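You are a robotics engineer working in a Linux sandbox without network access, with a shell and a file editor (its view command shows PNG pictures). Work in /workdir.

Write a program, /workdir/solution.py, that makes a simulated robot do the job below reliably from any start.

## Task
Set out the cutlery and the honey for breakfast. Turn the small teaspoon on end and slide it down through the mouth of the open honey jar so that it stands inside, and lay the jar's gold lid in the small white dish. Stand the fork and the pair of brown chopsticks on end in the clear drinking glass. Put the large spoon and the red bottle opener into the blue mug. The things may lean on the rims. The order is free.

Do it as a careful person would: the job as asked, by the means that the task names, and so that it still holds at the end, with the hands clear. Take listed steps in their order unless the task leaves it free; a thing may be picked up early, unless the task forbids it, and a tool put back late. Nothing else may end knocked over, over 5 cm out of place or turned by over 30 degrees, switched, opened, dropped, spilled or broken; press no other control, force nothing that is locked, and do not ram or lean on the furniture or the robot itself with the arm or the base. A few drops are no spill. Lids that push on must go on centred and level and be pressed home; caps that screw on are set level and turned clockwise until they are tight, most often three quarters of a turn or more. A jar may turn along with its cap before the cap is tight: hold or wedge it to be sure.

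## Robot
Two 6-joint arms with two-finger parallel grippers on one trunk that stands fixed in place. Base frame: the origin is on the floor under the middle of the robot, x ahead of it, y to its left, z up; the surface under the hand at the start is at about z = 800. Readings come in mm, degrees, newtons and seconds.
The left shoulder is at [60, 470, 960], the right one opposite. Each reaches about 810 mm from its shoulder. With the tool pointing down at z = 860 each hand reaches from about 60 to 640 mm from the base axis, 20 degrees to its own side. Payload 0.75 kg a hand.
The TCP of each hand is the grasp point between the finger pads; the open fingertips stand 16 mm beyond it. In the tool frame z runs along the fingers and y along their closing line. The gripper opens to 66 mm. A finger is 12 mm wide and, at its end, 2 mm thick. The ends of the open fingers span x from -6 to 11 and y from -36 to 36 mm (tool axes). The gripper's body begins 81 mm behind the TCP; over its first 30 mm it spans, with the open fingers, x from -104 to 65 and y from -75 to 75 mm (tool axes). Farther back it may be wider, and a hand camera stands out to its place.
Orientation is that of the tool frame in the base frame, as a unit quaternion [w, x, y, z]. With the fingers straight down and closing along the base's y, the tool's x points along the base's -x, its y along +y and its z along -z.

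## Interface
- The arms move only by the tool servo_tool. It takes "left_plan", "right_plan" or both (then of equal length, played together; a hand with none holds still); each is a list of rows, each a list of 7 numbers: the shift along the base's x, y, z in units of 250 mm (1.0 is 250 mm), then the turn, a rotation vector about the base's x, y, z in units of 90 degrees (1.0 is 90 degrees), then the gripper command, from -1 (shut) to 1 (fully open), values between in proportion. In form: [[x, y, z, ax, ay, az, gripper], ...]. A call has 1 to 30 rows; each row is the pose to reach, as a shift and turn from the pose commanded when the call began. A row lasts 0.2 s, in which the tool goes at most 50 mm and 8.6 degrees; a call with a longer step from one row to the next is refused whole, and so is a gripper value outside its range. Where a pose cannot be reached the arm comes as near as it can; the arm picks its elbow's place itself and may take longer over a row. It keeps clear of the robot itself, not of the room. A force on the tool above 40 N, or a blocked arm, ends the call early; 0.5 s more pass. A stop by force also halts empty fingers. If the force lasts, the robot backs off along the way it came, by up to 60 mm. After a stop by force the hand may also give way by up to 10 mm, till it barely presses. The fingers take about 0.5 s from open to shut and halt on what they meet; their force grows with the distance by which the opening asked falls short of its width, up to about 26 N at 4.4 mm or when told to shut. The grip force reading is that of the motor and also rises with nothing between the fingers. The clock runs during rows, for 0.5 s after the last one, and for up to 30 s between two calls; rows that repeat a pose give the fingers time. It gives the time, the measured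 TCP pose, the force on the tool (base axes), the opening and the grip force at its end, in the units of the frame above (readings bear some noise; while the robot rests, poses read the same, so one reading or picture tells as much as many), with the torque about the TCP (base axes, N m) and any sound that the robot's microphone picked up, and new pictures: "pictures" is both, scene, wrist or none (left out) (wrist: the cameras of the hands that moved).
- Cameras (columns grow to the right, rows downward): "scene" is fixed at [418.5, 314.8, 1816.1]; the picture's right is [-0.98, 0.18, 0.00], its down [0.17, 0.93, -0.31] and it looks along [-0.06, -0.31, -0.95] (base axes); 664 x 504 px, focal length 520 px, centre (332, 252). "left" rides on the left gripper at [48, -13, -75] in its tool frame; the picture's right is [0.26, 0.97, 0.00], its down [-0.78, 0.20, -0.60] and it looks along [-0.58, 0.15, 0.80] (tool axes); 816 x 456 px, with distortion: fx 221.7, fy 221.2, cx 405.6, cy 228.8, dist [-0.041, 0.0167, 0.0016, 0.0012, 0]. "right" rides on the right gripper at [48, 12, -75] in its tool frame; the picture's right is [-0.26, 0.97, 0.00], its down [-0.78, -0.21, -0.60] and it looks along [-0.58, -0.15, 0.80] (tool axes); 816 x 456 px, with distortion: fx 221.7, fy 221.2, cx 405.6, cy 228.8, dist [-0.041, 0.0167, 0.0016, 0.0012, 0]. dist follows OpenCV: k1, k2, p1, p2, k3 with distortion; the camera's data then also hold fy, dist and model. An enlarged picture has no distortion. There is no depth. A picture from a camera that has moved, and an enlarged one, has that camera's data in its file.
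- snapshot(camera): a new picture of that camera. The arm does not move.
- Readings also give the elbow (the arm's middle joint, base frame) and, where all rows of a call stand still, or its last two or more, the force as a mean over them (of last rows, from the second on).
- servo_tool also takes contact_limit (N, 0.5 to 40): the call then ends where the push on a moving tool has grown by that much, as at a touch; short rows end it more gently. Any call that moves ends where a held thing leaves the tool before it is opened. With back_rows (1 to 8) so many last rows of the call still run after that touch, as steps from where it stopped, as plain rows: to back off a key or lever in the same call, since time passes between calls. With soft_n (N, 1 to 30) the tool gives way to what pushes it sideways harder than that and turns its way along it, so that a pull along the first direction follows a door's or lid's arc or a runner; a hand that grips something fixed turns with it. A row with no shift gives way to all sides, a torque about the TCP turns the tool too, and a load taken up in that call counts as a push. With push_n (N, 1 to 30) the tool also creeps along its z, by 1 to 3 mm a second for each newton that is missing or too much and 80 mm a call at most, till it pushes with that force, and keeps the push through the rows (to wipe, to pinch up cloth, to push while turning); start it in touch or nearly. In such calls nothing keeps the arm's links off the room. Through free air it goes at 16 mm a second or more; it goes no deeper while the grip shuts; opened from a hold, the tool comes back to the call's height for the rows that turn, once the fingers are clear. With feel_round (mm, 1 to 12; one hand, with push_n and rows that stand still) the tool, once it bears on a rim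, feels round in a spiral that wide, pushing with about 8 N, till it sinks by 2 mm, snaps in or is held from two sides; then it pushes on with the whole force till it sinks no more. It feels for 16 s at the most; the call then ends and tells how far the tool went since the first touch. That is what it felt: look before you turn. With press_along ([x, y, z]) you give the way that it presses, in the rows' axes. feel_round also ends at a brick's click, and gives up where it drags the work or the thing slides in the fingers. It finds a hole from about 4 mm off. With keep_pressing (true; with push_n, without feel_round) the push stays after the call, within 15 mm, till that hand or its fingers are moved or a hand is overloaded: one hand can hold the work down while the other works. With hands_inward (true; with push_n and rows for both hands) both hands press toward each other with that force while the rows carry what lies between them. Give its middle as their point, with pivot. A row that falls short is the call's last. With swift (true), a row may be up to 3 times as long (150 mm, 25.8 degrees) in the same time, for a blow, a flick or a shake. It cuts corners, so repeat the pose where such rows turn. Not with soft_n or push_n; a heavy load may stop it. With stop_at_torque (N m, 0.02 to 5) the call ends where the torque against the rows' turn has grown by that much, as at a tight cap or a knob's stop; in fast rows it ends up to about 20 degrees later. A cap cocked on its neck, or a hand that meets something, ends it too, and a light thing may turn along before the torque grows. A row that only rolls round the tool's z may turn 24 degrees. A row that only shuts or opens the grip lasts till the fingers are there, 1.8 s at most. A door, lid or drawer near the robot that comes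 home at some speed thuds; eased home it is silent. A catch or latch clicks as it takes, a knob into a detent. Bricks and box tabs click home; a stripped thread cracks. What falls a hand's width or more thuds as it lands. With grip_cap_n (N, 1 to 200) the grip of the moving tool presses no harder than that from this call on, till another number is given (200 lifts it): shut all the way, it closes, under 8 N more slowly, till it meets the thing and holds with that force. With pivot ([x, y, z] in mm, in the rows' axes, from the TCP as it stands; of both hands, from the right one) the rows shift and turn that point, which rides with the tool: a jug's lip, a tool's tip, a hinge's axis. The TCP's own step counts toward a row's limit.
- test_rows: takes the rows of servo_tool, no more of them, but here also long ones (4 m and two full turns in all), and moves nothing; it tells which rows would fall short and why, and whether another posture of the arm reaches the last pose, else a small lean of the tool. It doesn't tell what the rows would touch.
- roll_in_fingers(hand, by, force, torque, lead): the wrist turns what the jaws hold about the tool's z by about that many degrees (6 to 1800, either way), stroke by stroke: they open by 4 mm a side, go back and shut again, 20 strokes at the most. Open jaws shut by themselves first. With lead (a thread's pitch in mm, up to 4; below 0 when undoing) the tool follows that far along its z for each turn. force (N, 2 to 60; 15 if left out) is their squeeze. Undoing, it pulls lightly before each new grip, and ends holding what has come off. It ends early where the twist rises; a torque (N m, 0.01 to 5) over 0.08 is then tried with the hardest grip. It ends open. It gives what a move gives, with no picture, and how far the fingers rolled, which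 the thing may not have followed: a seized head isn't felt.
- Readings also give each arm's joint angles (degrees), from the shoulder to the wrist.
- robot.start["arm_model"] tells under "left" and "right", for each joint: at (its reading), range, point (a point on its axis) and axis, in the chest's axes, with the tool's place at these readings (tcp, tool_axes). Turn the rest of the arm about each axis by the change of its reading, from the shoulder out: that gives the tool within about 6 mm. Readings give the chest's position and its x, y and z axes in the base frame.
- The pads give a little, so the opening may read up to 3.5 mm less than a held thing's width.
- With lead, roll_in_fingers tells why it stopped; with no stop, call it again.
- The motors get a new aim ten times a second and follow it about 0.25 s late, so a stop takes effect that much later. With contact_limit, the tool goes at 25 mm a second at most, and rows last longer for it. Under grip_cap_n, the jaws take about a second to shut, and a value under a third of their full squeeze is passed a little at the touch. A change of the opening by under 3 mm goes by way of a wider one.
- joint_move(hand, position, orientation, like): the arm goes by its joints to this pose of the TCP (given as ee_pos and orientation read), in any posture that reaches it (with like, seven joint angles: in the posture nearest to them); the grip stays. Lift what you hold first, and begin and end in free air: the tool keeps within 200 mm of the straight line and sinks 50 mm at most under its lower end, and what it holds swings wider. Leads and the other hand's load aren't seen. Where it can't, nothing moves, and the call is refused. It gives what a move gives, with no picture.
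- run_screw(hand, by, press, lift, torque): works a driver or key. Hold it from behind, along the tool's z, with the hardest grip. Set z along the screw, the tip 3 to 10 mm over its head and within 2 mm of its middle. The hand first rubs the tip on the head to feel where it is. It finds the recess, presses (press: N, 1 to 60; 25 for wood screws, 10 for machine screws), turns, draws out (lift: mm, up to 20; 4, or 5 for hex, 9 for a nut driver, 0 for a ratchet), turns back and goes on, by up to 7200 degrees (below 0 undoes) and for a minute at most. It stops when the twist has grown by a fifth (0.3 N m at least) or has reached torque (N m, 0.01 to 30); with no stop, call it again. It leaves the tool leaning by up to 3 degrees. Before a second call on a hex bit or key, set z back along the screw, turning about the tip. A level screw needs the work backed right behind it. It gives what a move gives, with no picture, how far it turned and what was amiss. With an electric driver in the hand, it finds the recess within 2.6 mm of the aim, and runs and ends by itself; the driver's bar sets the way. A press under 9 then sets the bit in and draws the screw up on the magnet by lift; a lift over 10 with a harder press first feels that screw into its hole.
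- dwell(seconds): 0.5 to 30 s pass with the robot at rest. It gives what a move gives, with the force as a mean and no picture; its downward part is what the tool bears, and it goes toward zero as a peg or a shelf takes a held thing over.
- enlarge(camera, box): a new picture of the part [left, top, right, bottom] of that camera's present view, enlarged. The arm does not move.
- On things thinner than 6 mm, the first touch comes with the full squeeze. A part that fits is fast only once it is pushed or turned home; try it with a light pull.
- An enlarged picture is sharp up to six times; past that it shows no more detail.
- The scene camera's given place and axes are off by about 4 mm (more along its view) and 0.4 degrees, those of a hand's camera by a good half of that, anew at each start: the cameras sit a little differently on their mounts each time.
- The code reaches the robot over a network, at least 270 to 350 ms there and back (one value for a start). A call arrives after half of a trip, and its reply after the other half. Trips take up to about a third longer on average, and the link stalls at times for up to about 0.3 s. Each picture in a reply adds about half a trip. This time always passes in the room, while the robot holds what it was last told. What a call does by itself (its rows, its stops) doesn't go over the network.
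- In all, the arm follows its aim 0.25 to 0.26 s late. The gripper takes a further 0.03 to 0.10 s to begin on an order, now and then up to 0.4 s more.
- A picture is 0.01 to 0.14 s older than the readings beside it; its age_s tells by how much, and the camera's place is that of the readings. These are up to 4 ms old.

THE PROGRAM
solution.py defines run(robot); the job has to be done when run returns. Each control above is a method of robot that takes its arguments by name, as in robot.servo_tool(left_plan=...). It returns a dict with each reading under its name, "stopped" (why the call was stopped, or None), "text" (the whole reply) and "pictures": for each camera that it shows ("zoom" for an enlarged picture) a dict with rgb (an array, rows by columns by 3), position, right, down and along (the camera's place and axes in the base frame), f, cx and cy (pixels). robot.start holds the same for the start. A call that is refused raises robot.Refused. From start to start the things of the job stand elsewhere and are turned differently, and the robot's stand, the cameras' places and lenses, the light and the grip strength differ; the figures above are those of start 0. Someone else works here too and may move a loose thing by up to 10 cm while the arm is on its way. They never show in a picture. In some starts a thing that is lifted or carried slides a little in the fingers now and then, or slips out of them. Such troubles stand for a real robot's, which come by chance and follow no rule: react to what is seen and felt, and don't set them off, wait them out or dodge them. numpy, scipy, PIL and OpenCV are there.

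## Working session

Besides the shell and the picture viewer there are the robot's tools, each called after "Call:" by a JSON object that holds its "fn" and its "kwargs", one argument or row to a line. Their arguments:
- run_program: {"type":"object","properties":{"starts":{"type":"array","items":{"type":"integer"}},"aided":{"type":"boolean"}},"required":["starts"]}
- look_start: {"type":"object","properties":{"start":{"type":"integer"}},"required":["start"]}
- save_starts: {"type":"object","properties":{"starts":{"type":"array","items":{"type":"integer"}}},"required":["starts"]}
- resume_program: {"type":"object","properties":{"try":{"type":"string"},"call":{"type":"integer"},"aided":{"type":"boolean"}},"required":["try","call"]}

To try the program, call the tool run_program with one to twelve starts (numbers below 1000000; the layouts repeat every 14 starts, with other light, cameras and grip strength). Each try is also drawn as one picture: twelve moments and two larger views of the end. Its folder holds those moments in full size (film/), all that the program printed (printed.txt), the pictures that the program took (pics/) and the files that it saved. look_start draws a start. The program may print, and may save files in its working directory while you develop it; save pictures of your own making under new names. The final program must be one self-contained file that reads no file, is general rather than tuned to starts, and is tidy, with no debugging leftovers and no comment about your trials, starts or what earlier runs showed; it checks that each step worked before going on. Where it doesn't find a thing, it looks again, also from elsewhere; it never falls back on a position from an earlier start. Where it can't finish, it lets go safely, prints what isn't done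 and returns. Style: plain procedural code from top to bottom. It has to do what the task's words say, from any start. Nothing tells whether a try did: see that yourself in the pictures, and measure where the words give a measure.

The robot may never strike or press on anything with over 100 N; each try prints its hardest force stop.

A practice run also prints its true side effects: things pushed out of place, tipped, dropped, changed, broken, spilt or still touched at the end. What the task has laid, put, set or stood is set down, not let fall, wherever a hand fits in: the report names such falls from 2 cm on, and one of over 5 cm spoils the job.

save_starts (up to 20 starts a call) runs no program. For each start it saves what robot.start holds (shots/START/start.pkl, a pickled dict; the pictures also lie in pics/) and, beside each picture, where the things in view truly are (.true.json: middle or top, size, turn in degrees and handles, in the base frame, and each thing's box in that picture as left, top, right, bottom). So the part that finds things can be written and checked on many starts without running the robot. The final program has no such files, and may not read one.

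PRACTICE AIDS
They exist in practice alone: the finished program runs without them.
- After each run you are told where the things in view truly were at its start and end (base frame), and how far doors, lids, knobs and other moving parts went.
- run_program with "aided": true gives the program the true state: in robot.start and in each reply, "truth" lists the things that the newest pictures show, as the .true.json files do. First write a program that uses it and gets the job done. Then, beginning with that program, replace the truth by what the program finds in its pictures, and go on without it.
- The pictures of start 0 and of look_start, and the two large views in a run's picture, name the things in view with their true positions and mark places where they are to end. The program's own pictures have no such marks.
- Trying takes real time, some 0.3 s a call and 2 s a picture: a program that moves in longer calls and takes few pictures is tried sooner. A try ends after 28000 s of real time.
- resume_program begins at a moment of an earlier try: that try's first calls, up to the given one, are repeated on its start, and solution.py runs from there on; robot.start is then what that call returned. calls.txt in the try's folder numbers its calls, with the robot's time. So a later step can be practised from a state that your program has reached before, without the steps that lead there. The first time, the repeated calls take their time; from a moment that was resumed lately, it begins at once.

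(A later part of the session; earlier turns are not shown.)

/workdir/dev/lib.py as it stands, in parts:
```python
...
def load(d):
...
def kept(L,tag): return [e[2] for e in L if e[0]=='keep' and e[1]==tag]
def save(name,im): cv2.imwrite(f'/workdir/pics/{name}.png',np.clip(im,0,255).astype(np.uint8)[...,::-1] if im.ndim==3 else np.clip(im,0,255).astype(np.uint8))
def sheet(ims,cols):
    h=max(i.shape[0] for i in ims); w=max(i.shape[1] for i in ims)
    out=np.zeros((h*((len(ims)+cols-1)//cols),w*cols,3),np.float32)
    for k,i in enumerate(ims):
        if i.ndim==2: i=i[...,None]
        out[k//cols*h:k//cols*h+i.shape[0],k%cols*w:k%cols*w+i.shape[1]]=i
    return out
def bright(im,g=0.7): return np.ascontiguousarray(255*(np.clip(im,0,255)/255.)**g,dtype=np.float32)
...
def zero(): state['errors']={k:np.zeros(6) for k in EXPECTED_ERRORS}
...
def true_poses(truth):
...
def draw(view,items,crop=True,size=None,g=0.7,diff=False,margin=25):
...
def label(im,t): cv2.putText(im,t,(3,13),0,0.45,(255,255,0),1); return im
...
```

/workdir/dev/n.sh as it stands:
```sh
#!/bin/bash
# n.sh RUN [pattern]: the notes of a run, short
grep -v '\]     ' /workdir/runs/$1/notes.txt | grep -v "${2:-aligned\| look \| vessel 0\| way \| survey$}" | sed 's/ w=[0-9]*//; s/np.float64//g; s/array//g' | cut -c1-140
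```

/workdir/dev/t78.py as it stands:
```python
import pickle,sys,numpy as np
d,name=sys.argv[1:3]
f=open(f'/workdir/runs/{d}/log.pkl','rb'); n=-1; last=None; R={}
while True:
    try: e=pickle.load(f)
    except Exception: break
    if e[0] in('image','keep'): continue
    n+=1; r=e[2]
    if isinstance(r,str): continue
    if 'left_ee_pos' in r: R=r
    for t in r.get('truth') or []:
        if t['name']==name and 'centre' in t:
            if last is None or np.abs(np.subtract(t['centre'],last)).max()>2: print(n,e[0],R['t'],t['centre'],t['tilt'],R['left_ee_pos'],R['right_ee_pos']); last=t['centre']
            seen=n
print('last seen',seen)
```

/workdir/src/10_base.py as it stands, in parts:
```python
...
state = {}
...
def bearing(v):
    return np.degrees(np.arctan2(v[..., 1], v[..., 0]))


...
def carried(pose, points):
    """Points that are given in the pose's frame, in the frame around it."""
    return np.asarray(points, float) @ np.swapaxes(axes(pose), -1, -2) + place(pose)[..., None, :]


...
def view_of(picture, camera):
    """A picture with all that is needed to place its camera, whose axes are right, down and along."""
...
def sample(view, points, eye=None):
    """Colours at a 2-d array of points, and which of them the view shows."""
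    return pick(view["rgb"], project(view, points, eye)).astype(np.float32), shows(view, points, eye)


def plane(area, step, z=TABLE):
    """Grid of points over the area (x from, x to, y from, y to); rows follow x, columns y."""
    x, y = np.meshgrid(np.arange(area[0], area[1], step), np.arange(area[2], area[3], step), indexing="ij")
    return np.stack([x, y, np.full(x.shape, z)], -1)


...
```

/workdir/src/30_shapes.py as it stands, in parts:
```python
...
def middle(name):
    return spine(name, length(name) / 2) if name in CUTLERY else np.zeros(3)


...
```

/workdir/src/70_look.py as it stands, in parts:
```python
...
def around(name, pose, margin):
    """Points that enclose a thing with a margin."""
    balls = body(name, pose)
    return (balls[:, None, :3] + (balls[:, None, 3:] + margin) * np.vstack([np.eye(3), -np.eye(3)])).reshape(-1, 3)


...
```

Call:
{"fn": "run_program", "kwargs": {
  "starts": [73,74,75,76,78,79,80,81,82,83],
  "aided": true
}}

```text
start 73: the program ran to its end; ended at 883 s after 395 calls; force stops 0; side effects: teaspoon on the floor; picture: runs/018_start73/film.png
truly, at the start (base frame, mm): teaspoon middle [430.0, 0.0, 807.0], turned -90.0 degrees; honey jar top [509.0, 34.0, 804.0], turned -4.0 degrees; fork middle [425.0, 192.0, 811.0], turned 94.0 degrees; tumbler top [509.0, 135.0, 812.0], turned -167.0 degrees; chopsticks middle [340.0, 166.0, 804.0], turned 87.0 degrees; bottle opener middle [360.0, -54.0, 812.0], turned 77.0 degrees; mug top [654.0, -96.0, 807.0], turned 69.0 degrees; spoon middle [551.0, -265.0, 809.0], turned -127.0 degrees; lid middle [360.0, 350.0, 807.0], turned -90.0 degrees; dip dish middle [487.0, 423.0, 815.0], turned 83.0 degrees; tumbler middle [509.0, 135.0, 846.0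], turned -167.0 degrees; honey jar middle [509.0, 34.0, 848.0], turned -4.0 degrees
truly, at the end (base frame, mm): teaspoon middle [488.0, -438.0, 7.0], turned 116.0 degrees; fork middle [524.0, 107.0, 890.0], turned 119.0 degrees; tumbler top [509.0, 135.0, 812.0], turned -167.0 degrees; chopsticks middle [500.0, 13.0, 908.0], turned 80.0 degrees; bottle opener middle [661.0, -92.0, 871.0], turned -164.0 degrees; mug top [654.0, -96.0, 807.0], turned 69.0 degrees; spoon middle [679.0, -116.0, 886.0], turned -14.0 degrees; lid middle [487.0, 421.0, 818.0], turned -72.0 degrees; dip dish middle [487.0, 422.0, 815.0], turned 84.0 degrees
truly, parts that move: kitchen scale tare button slides from 0 (shut) to 2 (open) mm: -0 at the start, -0 to -0 on the way, -0 at the end; carton flap turns from 0 (shut) to 170 (open) degrees: 0 at the start, 0 to 0 on the way, 0 at the end; front dust tab turns from 0 (shut) to 150 (open) degrees: -0 at the start, -0 to -0 on the way, -0 at the end; kettle switch turns from 0 (shut) to 14 (open) degrees: 0 at the start, 0 to 0 on the way, 0 at the end
Not done: chopsticks into the glass.

start 74: the program ran to its end; ended at 702 s after 343 calls; force stops 0; side effects: none; picture: runs/018_start74/film.png
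truly, at the start (base frame, mm): teaspoon middle [340.0, -41.0, 807.0], turned -11.0 degrees; honey jar top [551.0, -64.0, 804.0], turned 134.0 degrees; fork middle [384.0, 125.0, 811.0], turned -91.0 degrees; tumbler top [467.0, 53.0, 812.0], turned -65.0 degrees; chopsticks middle [310.0, 129.0, 804.0], turned -85.0 degrees; bottle opener middle [315.0, -167.0, 812.0], turned 110.0 degrees; mug top [594.0, -219.0, 807.0], turned -46.0 degrees; spoon middle [412.0, -226.0, 809.0], turned 91.0 degrees; lid middle [310.0, 300.0, 807.0], turned -90.0 degrees; dip dish middle [460.0, 270.0, 815.0], turned -90.0 degrees; tumbler middle [467.0, 53.0, 846.0], turned -65.0 degrees; honey jar middle [551.0, -64.0, 848.0], turned 134.0 degrees; mug middle [606.0, -232.0, 847.0], turned -46.0 degrees
truly, at the end (base frame, mm): teaspoon middle [558.0, -54.0, 870.0], turned -114.0 degrees; honey jar top [551.0, -64.0, 804.0], turned 134.0 degrees; fork middle [498.0, 58.0, 891.0], turned -175.0 degrees; tumbler top [467.0, 53.0, 812.0], turned -65.0 degrees; chopsticks middle [508.0, 44.0, 908.0], turned -174.0 degrees; bottle opener middle [600.0, -214.0, 870.0], turned 171.0 degrees; mug top [594.0, -219.0, 807.0], turned -46.0 degrees; spoon middle [622.0, -228.0, 881.0], turned -4.0 degrees; lid middle [460.0, 270.0, 818.0], turned -75.0 degrees; dip dish middle [460.0, 270.0, 815.0], turned -90.0 degrees; large folded baking paper sheet middle [582.0, 325.0, 800.0]
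truly, parts that move: kitchen scale tare button slides from 0 (shut) to 2 (open) mm: -0 at the start, -0 to -0 on the way, -0 at the end; kettle switch turns from 0 (shut) to 14 (open) degrees: 0 at the start, 0 to 0 on the way, 0 at the end; carton flap turns from 0 (shut) to 170 (open) degrees: 0 at the start, 0 to 0 on the way, 0 at the end; front dust tab turns from 0 (shut) to 150 (open) degrees: -0 at the start, -0 to -0 on the way, -0 at the end
Done: everything is in its place.

start 75: the program ran to its end; ended at 642 s after 311 calls; force stops 0; side effects: none; picture: runs/018_start75/film.png
truly, at the start (base frame, mm): teaspoon middle [398.0, -81.0, 807.0], turned -11.0 degrees; honey jar top [645.0, -62.0, 804.0], turned -145.0 degrees; fork middle [411.0, 145.0, 811.0], turned 88.0 degrees; tumbler top [515.0, 54.0, 812.0], turned -81.0 degrees; chopsticks middle [344.0, 96.0, 804.0], turned -85.0 degrees; bottle opener middle [348.0, -205.0, 812.0], turned 136.0 degrees; mug top [530.0, -170.0, 807.0], turned 0.0 degrees; spoon middle [552.0, -304.0, 809.0], turned 43.0 degrees; lid middle [360.0, 300.0, 807.0], turned -90.0 degrees; dip dish middle [493.0, 212.0, 815.0], turned -100.0 degrees; mug middle [548.0, -170.0, 847.0], turned 0.0 degrees; tumbler middle [515.0, 54.0, 846.0], turned -81.0 degrees
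truly, at the end (base frame, mm): teaspoon middle [640.0, -63.0, 874.0], turned -1.0 degrees; honey jar top [645.0, -62.0, 804.0], turned -145.0 degrees; fork middle [520.0, 23.0, 891.0], turned 94.0 degrees; tumbler top [515.0, 54.0, 812.0], turned -80.0 degrees; chopsticks middle [505.0, 14.0, 908.0], turned 94.0 degrees; bottle opener middle [535.0, -166.0, 870.0], turned 173.0 degrees; mug top [530.0, -170.0, 807.0], turned 0.0 degrees; spoon middle [559.0, -180.0, 881.0], turned 0.0 degrees; lid middle [493.0, 211.0, 818.0], turned -91.0 degrees; dip dish middle [493.0, 212.0, 815.0], turned -100.0 degrees
truly, parts that move: kitchen scale tare button slides from 0 (shut) to 2 (open) mm: -0 at the start, -0 to -0 on the way, -0 at the end; carton flap turns from 0 (shut) to 170 (open) degrees: 0 at the start, 0 to 0 on the way, 0 at the end; front dust tab turns from 0 (shut) to 150 (open) degrees: -0 at the start, -0 to -0 on the way, -0 at the end
Done: everything is in its place.

start 76: the program ran to its end; ended at 710 s after 343 calls; force stops 0; side effects: none; picture: runs/018_start76/film.png
truly, at the start (base frame, mm): teaspoon middle [372.0, -68.0, 807.0], turned 72.0 degrees; honey jar top [600.0, -49.0, 804.0], turned 74.0 degrees; fork middle [386.0, 144.0, 811.0], turned 91.0 degrees; tumbler top [470.0, 80.0, 812.0], turned -90.0 degrees; chopsticks middle [283.0, 112.0, 804.0], turned -94.0 degrees; bottle opener middle [258.0, -169.0, 812.0], turned -90.0 degrees; mug top [494.0, -282.0, 807.0], turned 56.0 degrees; spoon middle [361.0, -270.0, 809.0], turned 58.0 degrees; lid middle [310.0, 300.0, 807.0], turned -90.0 degrees; dip dish middle [426.0, 315.0, 815.0], turned 168.0 degrees; tumbler middle [470.0, 80.0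, 846.0], turned -90.0 degrees; mug middle [504.0, -267.0, 847.0], turned 56.0 degrees; honey jar middle [600.0, -49.0, 848.0], turned 74.0 degrees
truly, at the end (base frame, mm): teaspoon middle [611.0, -47.0, 870.0], turned -167.0 degrees; honey jar top [600.0, -49.0, 804.0], turned 74.0 degrees; fork middle [456.0, 51.0, 891.0], turned 70.0 degrees; tumbler top [470.0, 79.0, 812.0], turned -90.0 degrees; chopsticks middle [467.0, 38.0, 907.0], turned 69.0 degrees; bottle opener middle [501.0, -269.0, 874.0], turned -128.0 degrees; mug top [494.0, -282.0, 807.0], turned 56.0 degrees; spoon middle [487.0, -255.0, 884.0], turned -93.0 degrees; lid middle [427.0, 315.0, 818.0], turned -75.0 degrees; dip dish middle [426.0, 315.0, 815.0], turned 168.0 degrees; mug middle [504.0, -267.0, 847.0], turned 56.0 degrees; large folded baking paper sheet middle [582.0, 325.0, 800.0]
truly, parts that move: kitchen scale tare button slides from 0 (shut) to 2 (open) mm: -0 at the start, -0 to -0 on the way, -0 at the end; carton flap turns from 0 (shut) to 170 (open) degrees: 0 at the start, 0 to 0 on the way, 0 at the end; front dust tab turns from 0 (shut) to 150 (open) degrees: -0 at the start, -0 to -0 on the way, -0 at the end; kettle switch turns from 0 (shut) to 14 (open) degrees: 0 at the start, 0 to 0 on the way, 0 at the end; right wide cupboard door turns from 0 (shut) to 108 (open) degrees: 0 at the start, 0 to 0 on the way, 0 at the end
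Done: everything is in its place.

start 78: the program ran to its end; ended at 620 s after 300 calls; force stops 0; side effects: none; picture: runs/018_start78/film.png
truly, at the start (base frame, mm): teaspoon middle [442.0, -117.0, 807.0], turned 48.0 degrees; honey jar top [555.0, -66.0, 804.0], turned -82.0 degrees; fork middle [380.0, 120.0, 811.0], turned -90.0 degrees; tumbler top [450.0, 65.0, 812.0], turned 99.0 degrees; chopsticks middle [290.0, 32.0, 804.0], turned 117.0 degrees; bottle opener middle [309.0, -313.0, 812.0], turned -82.0 degrees; mug top [547.0, -294.0, 807.0], turned -156.0 degrees; spoon middle [380.0, -320.0, 809.0], turned -90.0 degrees; lid middle [310.0, 250.0, 807.0], turned -90.0 degrees; dip dish middle [426.0, 300.0, 815.0], turned -80.0 degrees; tumbler middle [450.0, 65.0, 846.0], turned 99.0 degrees; mug middle [531.0, -301.0, 847.0], turned -156.0 degrees; honey jar middle [555.0, -66.0, 848.0], turned -82.0 degrees
truly, at the end (base frame, mm): teaspoon middle [566.0, -64.0, 870.0], turned -172.0 degrees; honey jar top [555.0, -66.0, 804.0], turned -82.0 degrees; fork middle [482.0, 63.0, 891.0], turned -178.0 degrees; tumbler top [450.0, 65.0, 812.0], turned 99.0 degrees; chopsticks middle [490.0, 78.0, 908.0], turned -179.0 degrees; bottle opener middle [545.0, -287.0, 870.0], turned -120.0 degrees; mug top [547.0, -294.0, 807.0], turned -156.0 degrees; spoon middle [550.0, -283.0, 893.0], turned 107.0 degrees; lid middle [426.0, 299.0, 818.0], turned -77.0 degrees; dip dish middle [426.0, 300.0, 815.0], turned -80.0 degrees; mug middle [531.0, -301.0, 847.0], turned -156.0 degrees
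truly, parts that move: kitchen scale tare button slides from 0 (shut) to 2 (open) mm: -0 at the start, -0 to -0 on the way, -0 at the end; kettle switch turns from 0 (shut) to 14 (open) degrees: 0 at the start, 0 to 0 on the way, 0 at the end; carton flap turns from 0 (shut) to 170 (open) degrees: 0 at the start, 0 to 0 on the way, 0 at the end; front dust tab turns from 0 (shut) to 150 (open) degrees: -0 at the start, -0 to -0 on the way, -0 at the end
Done: everything is in its place.

start 79: the program ran to its end; ended at 624 s after 315 calls; force stops 0; side effects: none; picture: runs/018_start79/film.png
truly, at the start (base frame, mm): teaspoon middle [423.0, -106.0, 807.0], turned -167.0 degrees; honey jar top [603.0, -101.0, 804.0], turned 89.0 degrees; fork middle [393.0, 138.0, 811.0], turned -88.0 degrees; tumbler top [470.0, 30.0, 812.0], turned -90.0 degrees; chopsticks middle [300.0, 48.0, 804.0], turned 84.0 degrees; bottle opener middle [282.0, -153.0, 812.0], turned 69.0 degrees; mug top [586.0, -237.0, 807.0], turned -123.0 degrees; spoon middle [423.0, -329.0, 809.0], turned -75.0 degrees; lid middle [310.0, 250.0, 807.0], turned -90.0 degrees; dip dish middle [443.0, 301.0, 815.0], turned 93.0 degrees; tumbler middle [470.0, 30.0, 846.0], turned -90.0 degrees; mug middle [576.0, -252.0, 847.0], turned -123.0 degrees; honey jar middle [603.0, -101.0, 848.0], turned 89.0 degrees
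truly, at the end (base frame, mm): teaspoon middle [602.0, -86.0, 871.0], turned -114.0 degrees; honey jar top [603.0, -101.0, 804.0], turned 89.0 degrees; fork middle [499.0, 19.0, 891.0], turned 162.0 degrees; tumbler top [470.0, 30.0, 812.0], turned -90.0 degrees; chopsticks middle [511.0, 36.0, 905.0], turned -176.0 degrees; bottle opener middle [592.0, -231.0, 870.0], turned 167.0 degrees; mug top [586.0, -237.0, 807.0], turned -123.0 degrees; spoon middle [614.0, -246.0, 880.0], turned -5.0 degrees; lid middle [441.0, 301.0, 818.0], turned -78.0 degrees; dip dish middle [443.0, 301.0, 815.0], turned 93.0 degrees; mug middle [576.0, -252.0, 847.0], turned -123.0 degrees
truly, parts that move: kitchen scale tare button slides from 0 (shut) to 2 (open) mm: -0 at the start, -0 to -0 on the way, -0 at the end; kettle switch turns from 0 (shut) to 14 (open) degrees: 0 at the start, 0 to 0 on the way, 0 at the end; carton flap turns from 0 (shut) to 170 (open) degrees: 0 at the start, 0 to 0 on the way, 0 at the end; front dust tab turns from 0 (shut) to 150 (open) degrees: -0 at the start, -0 to -0 on the way, -0 at the end
Done: everything is in its place.

start 80: the program ran to its end; ended at 852 s after 412 calls; force stops 0; side effects: none; picture: runs/018_start80/film.png
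truly, at the start (base frame, mm): teaspoon middle [482.0, -43.0, 807.0], turned -111.0 degrees; honey jar top [577.0, 32.0, 804.0], turned 76.0 degrees; fork middle [450.0, 159.0, 811.0], turned 86.0 degrees; tumbler top [538.0, 141.0, 812.0], turned 23.0 degrees; chopsticks middle [383.0, 159.0, 804.0], turned 104.0 degrees; bottle opener middle [370.0, -154.0, 812.0], turned 87.0 degrees; spoon middle [471.0, -252.0, 809.0], turned -96.0 degrees; lid middle [410.0, 350.0, 807.0], turned -90.0 degrees; dip dish middle [528.0, 455.0, 815.0], turned -34.0 degrees; tumbler middle [538.0, 141.0, 846.0], turned 23.0 degrees; honey jar middle [577.0, 32.0, 848.0], turned 76.0 degrees; mug middle [605.0, -193.0, 847.0], turned 33.0 degrees
truly, at the end (base frame, mm): teaspoon middle [590.0, 29.0, 871.0], turned 166.0 degrees; fork middle [557.0, 116.0, 890.0], turned 127.0 degrees; tumbler top [538.0, 141.0, 812.0], turned 24.0 degrees; chopsticks middle [548.0, 99.0, 906.0], turned 103.0 degrees; bottle opener middle [595.0, -198.0, 870.0], turned 176.0 degrees; mug top [590.0, -203.0, 807.0], turned 33.0 degrees; spoon middle [619.0, -210.0, 881.0], turned 2.0 degrees; lid middle [526.0, 454.0, 818.0], turned -75.0 degrees; dip dish middle [528.0, 455.0, 815.0], turned -34.0 degrees
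truly, parts that move: kitchen scale tare button slides from 0 (shut) to 2 (open) mm: -0 at the start, -0 to -0 on the way, -0 at the end; carton flap turns from 0 (shut) to 170 (open) degrees: 0 at the start, 0 to 0 on the way, 0 at the end; kettle switch turns from 0 (shut) to 14 (open) degrees: 0 at the start, 0 to 0 on the way, 0 at the end; front dust tab turns from 0 (shut) to 150 (open) degrees: -0 at the start, -0 to -0 on the way, -0 at the end
Done: everything is in its place.

start 81: the program ran to its end; ended at 718 s after 350 calls; force stops 0; side effects: none; picture: runs/018_start81/film.png
truly, at the start (base frame, mm): teaspoon middle [412.0, -128.0, 807.0], turned 18.0 degrees; honey jar top [652.0, -95.0, 804.0], turned -120.0 degrees; fork middle [407.0, 95.0, 811.0], turned 85.0 degrees; tumbler top [490.0, 36.0, 812.0], turned 177.0 degrees; chopsticks middle [300.0, 119.0, 804.0], turned -90.0 degrees; bottle opener middle [348.0, -265.0, 812.0], turned -107.0 degrees; mug top [583.0, -289.0, 807.0], turned -43.0 degrees; spoon middle [430.0, -320.0, 809.0], turned -90.0 degrees; lid middle [360.0, 250.0, 807.0], turned -90.0 degrees; dip dish middle [491.0, 287.0, 815.0], turned -13.0 degrees; tumbler middle [490.0, 36.0, 846.0], turned 177.0 degrees; mug middle [596.0, -301.0, 847.0], turned -43.0 degrees
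truly, at the end (base frame, mm): teaspoon middle [658.0, -83.0, 871.0], turned -121.0 degrees; honey jar top [652.0, -95.0, 804.0], turned -120.0 degrees; fork middle [481.0, 6.0, 890.0], turned 72.0 degrees; tumbler top [490.0, 36.0, 812.0], turned 177.0 degrees; chopsticks middle [493.0, -5.0, 905.0], turned 93.0 degrees; bottle opener middle [588.0, -287.0, 870.0], turned -119.0 degrees; mug top [583.0, -289.0, 807.0], turned -43.0 degrees; spoon middle [591.0, -260.0, 882.0], turned 55.0 degrees; lid middle [491.0, 287.0, 818.0], turned -75.0 degrees; dip dish middle [491.0, 287.0, 815.0], turned -13.0 degrees; mug middle [596.0, -301.0, 847.0], turned -43.0 degrees
truly, parts that move: kitchen scale tare button slides from 0 (shut) to 2 (open) mm: -0 at the start, -0 to -0 on the way, -0 at the end; kettle switch turns from 0 (shut) to 14 (open) degrees: 0 at the start, 0 to 0 on the way, 0 at the end; carton flap turns from 0 (shut) to 170 (open) degrees: 0 at the start, 0 to 0 on the way, 0 at the end; front dust tab turns from 0 (shut) to 150 (open) degrees: -0 at the start, -0 to -0 on the way, -0 at the end
Done: everything is in its place.

start 82: the program ran to its end; ended at 655 s after 311 calls; force stops 0; side effects: none; picture: runs/018_start82/film.png
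truly, at the start (base frame, mm): teaspoon middle [380.0, -100.0, 807.0], turned -90.0 degrees; honey jar top [623.0, -80.0, 804.0], turned -143.0 degrees; fork middle [338.0, 169.0, 811.0], turned 0.0 degrees; tumbler top [467.0, 43.0, 812.0], turned -95.0 degrees; chopsticks middle [290.0, 17.0, 804.0], turned -109.0 degrees; bottle opener middle [283.0, -205.0, 812.0], turned -126.0 degrees; mug top [572.0, -303.0, 807.0], turned 81.0 degrees; spoon middle [360.0, -318.0, 809.0], turned 0.0 degrees; lid middle [310.0, 250.0, 807.0], turned -90.0 degrees; dip dish middle [431.0, 299.0, 815.0], turned 150.0 degrees; tumbler middle [467.0, 43.0, 846.0], turned -95.0 degrees; mug middle [575.0, -285.0, 847.0], turned 81.0 degrees; honey jar middle [623.0, -80.0, 848.0], turned -143.0 degrees
truly, at the end (base frame, mm): teaspoon middle [629.0, -70.0, 870.0], turned -127.0 degrees; honey jar top [623.0, -80.0, 804.0], turned -143.0 degrees; fork middle [477.0, 13.0, 890.0], turned 110.0 degrees; chopsticks middle [474.0, 4.0, 908.0], turned 91.0 degrees; bottle opener middle [577.0, -298.0, 870.0], turned 173.0 degrees; mug top [572.0, -303.0, 807.0], turned 81.0 degrees; spoon middle [575.0, -292.0, 892.0], turned 61.0 degrees; lid middle [430.0, 299.0, 818.0], turned -76.0 degrees; dip dish middle [431.0, 299.0, 815.0], turned 150.0 degrees; mug middle [575.0, -285.0, 847.0], turned 81.0 degrees
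truly, parts that move: kitchen scale tare button slides from 0 (shut) to 2 (open) mm: -0 at the start, -0 to -0 on the way, -0 at the end; kettle switch turns from 0 (shut) to 14 (open) degrees: 0 at the start, 0 to 0 on the way, 0 at the end; carton flap turns from 0 (shut) to 170 (open) degrees: 0 at the start, 0 to 0 on the way, 0 at the end; front dust tab turns from 0 (shut) to 150 (open) degrees: -0 at the start, -0 to -0 on the way, -0 at the end
Done: everything is in its place.

start 83: the program ran to its end; ended at 614 s after 306 calls; force stops 0; side effects: none; picture: runs/018_start83/film.png
truly, at the start (base frame, mm): teaspoon middle [464.0, -36.0, 807.0], turned 79.0 degrees; honey jar top [564.0, 13.0, 804.0], turned -156.0 degrees; fork middle [430.0, 220.0, 811.0], turned -90.0 degrees; tumbler top [511.0, 121.0, 812.0], turned -79.0 degrees; chopsticks middle [335.0, 116.0, 804.0], turned -62.0 degrees; bottle opener middle [372.0, -177.0, 812.0], turned 177.0 degrees; mug top [583.0, -179.0, 807.0], turned 88.0 degrees; spoon middle [514.0, -261.0, 809.0], turned -1.0 degrees; lid middle [360.0, 350.0, 807.0], turned -90.0 degrees; dip dish middle [486.0, 439.0, 815.0], turned 120.0 degrees; tumbler middle [511.0, 121.0, 846.0], turned -79.0 degrees; honey jar middle [564.0, 13.0, 848.0], turned -156.0 degrees; mug middle [584.0, -161.0, 847.0], turned 88.0 degrees; large folded baking paper sheet middle [632.0, 375.0, 800.0]
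truly, at the end (base frame, mm): teaspoon middle [575.0, 13.0, 870.0], turned 175.0 degrees; honey jar top [564.0, 13.0, 804.0], turned -156.0 degrees; fork middle [542.0, 122.0, 890.0], turned -179.0 degrees; tumbler top [511.0, 121.0, 812.0], turned -79.0 degrees; chopsticks middle [551.0, 109.0, 909.0], turned -176.0 degrees; bottle opener middle [589.0, -176.0, 870.0], turned 173.0 degrees; mug top [584.0, -179.0, 807.0], turned 85.0 degrees; spoon middle [593.0, -180.0, 896.0], turned -114.0 degrees; lid middle [487.0, 438.0, 818.0], turned -63.0 degrees; dip dish middle [486.0, 439.0, 815.0], turned 120.0 degrees
truly, parts that move: kitchen scale tare button slides from 0 (shut) to 2 (open) mm: -0 at the start, -0 to -0 on the way, -0 at the end; kettle switch turns from 0 (shut) to 14 (open) degrees: 0 at the start, 0 to 0 on the way, 0 at the end; front dust tab turns from 0 (shut) to 150 (open) degrees: -0 at the start, -0 to -0 on the way, -0 at the end; carton flap turns from 0 (shut) to 170 (open) degrees: 0 at the start, 0 to 0 on the way, 0 at the end
Done: everything is in its place.
```

```bash
cd /workdir; dev/n.sh 018_start73 | cut -c1-150 | sed -n 1,100p; OMP_NUM_THREADS=1 python3 dev/t78.py 018_start73 teaspoon | tail -20
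```

```text
[38 t=79]  calibrated [125, 109, 163, 102, 94, 116, 152, 163, 213, 169, 221, 167] [-2.5  0.2 -0.6  6.9  2.   0.8] [ 1.1  0.3 -0.2 -3.4  0.9 
[39 t=110]  first
[39 t=110]  lid {'tilt': 0, 'roll': 0, 'bank': 0, 'end': 0, 'x': 0, 'hand': 'left'} cost 0.3
[50 t=132]  shut 58.9 59.0 [ 1.   0.7 -0.7]
[52 t=134]  lifted 0.51 58.9
[52 t=134]  swing False
[57 t=141]  in hand 0.53 0.56 58.9 [-0.6  0.3  0.2] [0.2 0.4 0. ] err[-4.6 -3.  -0.5]
[61 t=148]  in hand 0.42 0.46 58.9 [-0.5  0.2  0.8] [ 0.2 -1.5  0. ] err[-3.9 -1.4 -1.7]
[61 t=148]  foot [ 3.1  0.3 33.3]
[67 t=156]  in vessel lid 0.40 err[-3.6 -2.7 -0.9]
[72 t=167]  strays []
[75 t=167]  teaspoon no plan {'end': 1, 'x': 70, 'tilt': -18, 'roll': 0, 'bank': 0, 'cost': (1.3007745935776085), 'hand': 'right'} (([ 345. 
[85 t=195]  shut 5.0 6.1 [ 0.  -0.4 -0.3]
[87 t=198]  lifted 0.67 5.0
[89 t=198]  in hand 0.51 0.51 5.0 [ 0.7  1.  -0.5] [-2.1  0.8 -1. ] err[-2.7 -2.1 -1.3]
[89 t=198]  swing 2
[106 t=254]  fallen teaspoon [0.28, 0.3]
[106 t=254]  examined teaspoon 0.30 3 [  5.4 -34.2 -45.6] err[-148.7  645.3  797. ]
[106 t=254]  survey teas[-148.7  645.3  797. ]
[106 t=254]  teaspoon {'end': 1, 'x': 27, 'tilt': 22, 'roll': 180, 'bank': 0, 'hand': 'left'} cost 4.1
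[119 t=278]  shut 10.9 9.0 [-0.6 -2.  -0.7]
[121 t=280]  lifted 0.44 10.9
[123 t=280]  in hand 0.30 0.29 10.9 [ 1.9  4.  -0.1] [1.4 0.4 3.8] err[-138.6  650.9  833.6]
[123 t=280]  swing 10
[128 t=293]  in hand 0.16 0.15 10.9 [-1.9 -0.3  0.9] [ 1.  -2.6  3.3] err[ 17.2 456.  985.3]
[134 t=302]  in hand 0.15 0.16 10.9 [ 2.2 -0.4  1. ] [-2.7  0.5 -3.2] err[ 19.6 460.3 939.3]
[134 t=302]  foot [-1.7  2.2 75. ]
[142 t=317]  in vessel teaspoon 0.24 err[ 23.6 459.9 867.5]
[147 t=329]  strays []
[186 t=436]  survey missing chopsticks
[186 t=436]  bottle opener {'end': 1, 'x': 30, 'tilt': 6, 'roll': 180, 'bank': 0, 'hand': 'right'} cost 1.2
[199 t=460]  shut 21.7 23.6 [ 0.2 -0.8 -0. ]
[201 t=462]  lifted 0.63 21.7
[203 t=462]  in hand 0.41 0.41 21.7 [ 2.4 -0.4  0.4] [ 2.3 -1.8  0.9] err[-2.8 -2.2 -3.1]
[203 t=462]  swing 5
[209 t=476]  in hand 0.36 0.35 21.7 [-0.2 -1.3  1.1] [-7.6 -3.8 -1.5] err[ 0.8 -3.7 -0.9]
[214 t=484]  in hand 0.30 0.30 21.8 [1.5 0.6 0.2] [2.5 0.4 0.5] err[ 1.  -3.7  0.8]
[214 t=484]  foot [-12.5  -8.8  74.4]
[222 t=498]  in vessel bottle opener 0.26 err[ 0.3 -3.2 -0.5]
[227 t=513]  strays []
[230 t=513]  large spoon {'end': -1, 'x': 112, 'tilt': 14, 'roll': 0, 'bank': 0, 'hand': 'right'} cost 5.9
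[243 t=545]  shut 4.7 6.9 [ 0.3 -0.3  0.3]
[245 t=547]  lifted 0.67 4.7
[247 t=547]  in hand 0.38 0.38 4.7 [-0.2 -0.4 -1.6] [-12.5  -0.9   2.7] err[-2.7 -3.7  1. ]
[247 t=547]  swing 4
[253 t=562]  in hand 0.29 0.30 4.7 [1.3 2.  1.9] [-2.4  2.5 -1.8] err[ 0.6 -4.4  0.2]
[258 t=569]  in hand 0.24 0.25 4.7 [-1.4  0.1  0.9] [-1.1  0.1  1.2] err[ 0.4 -4.  -0.1]
[258 t=569]  foot [ -0.5 -17.4  74.1]
[266 t=584]  in vessel large spoon 0.30 err[-1.9 -1.7 -0.2]
[271 t=599]  strays []
[274 t=599]  fork {'end': 1, 'x': 84, 'tilt': 6, 'roll': 0, 'bank': -10, 'hand': 'left'} cost 2.5
[287 t=630]  shut 6.8 6.9 [-0.8 -0.2 -1.3]
[289 t=632]  lifted 0.67 6.8
[291 t=632]  in hand 0.41 0.42 6.8 [ 0.1 -1.2 -0.4] [-1.4  1.1  0.3] err[-2.6 -3.5 -0.3]
[291 t=632]  swing 2
[296 t=642]  in hand 0.37 0.37 6.8 [-0.2 -1.1 -0.5] [-0.7  0.4 -0.2] err[-2.3 -2.2 -1.5]
[301 t=650]  in hand 0.44 0.45 6.8 [0.5 0.1 0. ] [-2.2  0.   0.1] err[-1.6 -2.1 -0.1]
[301 t=650]  foot [-0.3 16.7 73.2]
[309 t=664]  in vessel fork 0.27 err[-2.5 -1.8  0.7]
[314 t=680]  strays []
[356 t=783]  survey missing chopsticks
[395 t=883]  survey missing chopsticks
[395 t=883]  spent joint 2/6s enlar 138/351s servo 180/1043s snaps 75/204s cpu 237 MB 251
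0 start 0.0 [430.0, 0.0, 807.0] 0 [311.6, 167.9, 1080.9] [278.5, -81.1, 1103.1]
86 servo_tool 197.6 [429.0, -1.0, 839.0] 1 [269.9, 494.4, 1057.3] [429.5, -7.6, 855.0]
90 servo_tool 207.2 [386.0, -286.0, 846.0] 0 [269.5, 494.5, 1057.9] [391.2, -290.9, 860.7]
91 servo_tool 209.3 [382.0, -287.0, 830.0] 0 [269.4, 494.5, 1057.9] [387.7, -292.2, 844.5]
92 servo_tool 211.0 [383.0, -287.0, 815.0] 0 [269.4, 494.5, 1057.9] [388.5, -291.4, 829.1]
93 servo_tool 212.5 [384.0, -287.0, 811.0] 0 [269.4, 494.5, 1058.0] [389.5, -292.4, 824.7]
94 servo_tool 214.6 [488.0, -438.0, 7.0] 18 [269.4, 494.5, 1058.0] [389.0, -292.5, 824.2]
last seen 395
```

```bash
cd /workdir && cat > dev/t96.py <<'EOF'
"""top views of the counters of all layouts"""
exec(open('/workdir/dev/lib.py').read())
ims=[]
for d in sys.argv[1:]:
    f=open(f'/workdir/runs/{d}/log.pkl','rb'); IM={}
    while True:
        e=pickle.load(f)
        if e[0]=='image': IM[e[1]]=e[2]
        if e[0]=='start': s=e[2]; break
    zero(); state['reply']=s; p=dict(s['pictures']['scene']); p['rgb']=IM[int(p['rgb'][7:])]
    v=view_of(p,'scene'); A=(150,800,-600,600); im=bright(sample(v,plane(A,2))[0],0.6)
    T=true_poses(s['truth']); spots=np.vstack([around(n,q,0) for n,q in T.items()])[:,:2]
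    px=lambda p:(((np.asarray(p)-A[::2])/2)[...,::-1]).astype(int)
    cv2.rectangle(im,px(spots.min(0)).tolist(),px(spots.max(0)).tolist(),(255,0,0),1)
    cv2.polylines(im,[cv2.convexHull(px(spots).astype(np.int32))],True,(0,255,0),1)
    ims.append(label(cv2.resize(im,None,fx=0.8,fy=0.8,interpolation=cv2.INTER_AREA),d[4:]+' L%d'%(int(d[9:])%14)))
save('counters',sheet(ims,3))
EOF
OMP_NUM_THREADS=1 python3 dev/t96.py 017_start70 017_start71 017_start72 018_start73 018_start74 018_start75 018_start76 017_start77 018_start78 018_start79 018_start80 018_start81 018_start82 018_start83
```

```text
(no output)
```

View /workdir/pics/counters.png

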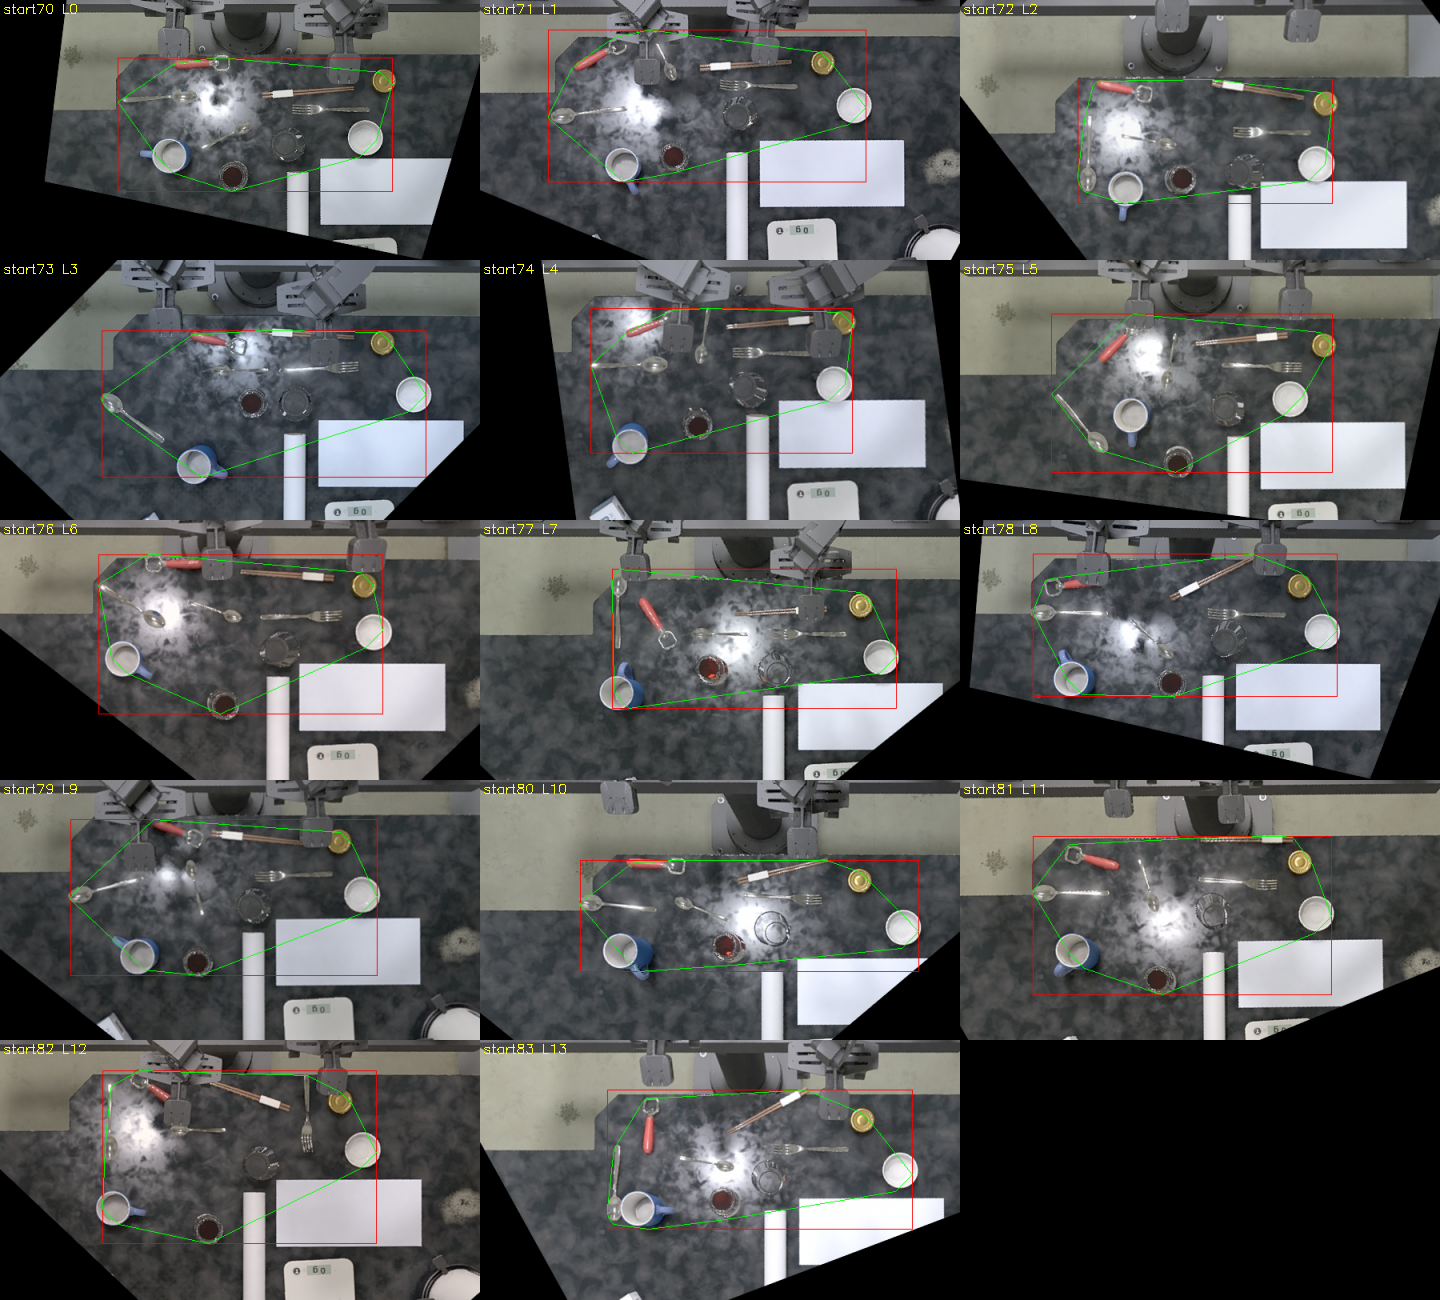

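```bash
cd /workdir && grep -A12 '^\[89 .*swing' runs/018_start73/notes.txt | cut -c1-230; cat > dev/t97.py <<'EOF'
exec(open('/workdir/dev/lib.py').read())
L=load('018_start73'); state['errors']=kept(L,'errors')[-1]
name,rough,views,things,pose,truth=kept(L,'fallen')[0]
print(carried(rough,[middle(name)]),bearing(rough[:3,0]),carried(pose,[middle(name)]),bearing(pose[:3,0]))
save('f73',sheet([draw(v,[(name,rough,(255,0,0)),(name,pose,(0,255,0))],size=(400,280),margin=70) for v in views],3))
EOF
OMP_NUM_THREADS=1 python3 dev/t97.py; grep -h 'examined' runs/01[2-8]_*/notes.txt | awk '{for(i=1;i<=NF;i++) if($i ~ /^0\.[0-9][0-9]$/){print $i; break}}' | sort | uniq -c | tr '\n' ';'
```

```text
[89 t=198 w=652]  swing 2
[91 t=209 w=674]      down 20.61361404041611 [-0.5 -0.2 22.5] 6.1
[92 t=211 w=677]      down 8.0 [0.1 0.8 7.3] 5.2
[93 t=212 w=680]      down 2.0 [ 1.1 -0.1  2.9] 4.8
[99 t=221 w=697]      again mug 0.61
[99 t=221 w=699]      bottle opener [(0.6, 0.42)]
[99 t=221 w=700]      again jar 0.33
[99 t=221 w=700]      again glass 0.26
[99 t=221 w=701]      chopsticks [(0.6, 0.44)]
[99 t=221 w=702]      large spoon [(0.74, 0.45)]
[99 t=221 w=703]      fork [(0.52, 0.39)]
[99 t=221 w=705]      teaspoon [(0.17, 0.14), (0.14, 0.11)]
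[99 t=221 w=711]      teaspoon [(0.23, 0.21), (0.23, 0.19), (0.15, 0.17), (0.17, 0.17), (0.14, 0.17), (0.16, 0.17), (0.17, 0.16), (0.17, 0.16), (0.23, 0.16)]
[[347.9 240.  810.8]] 71.19065610146423 [[337.1 207.9 801. ]] 81.7187630636064
      1 0.18;      2 0.19;      1 0.20;      4 0.21;     31 0.22;     11 0.23;      3 0.24;      2 0.25;      1 0.28;      1 0.29;      1 0.30;      1 0.31;      1 0.32;      2 0.33;      1 0.35;      3 0.37;      2 0.38;      2 0.39;      4 0.40;      1 0.41;      1 0.42;      1 0.43;      1 0.44;      4 0.45;      1 0.46;      5 0.47;      3 0.48;      1 0.50;      2 0.51;      1 0.54;      1 0.56;      1 0.57;
```

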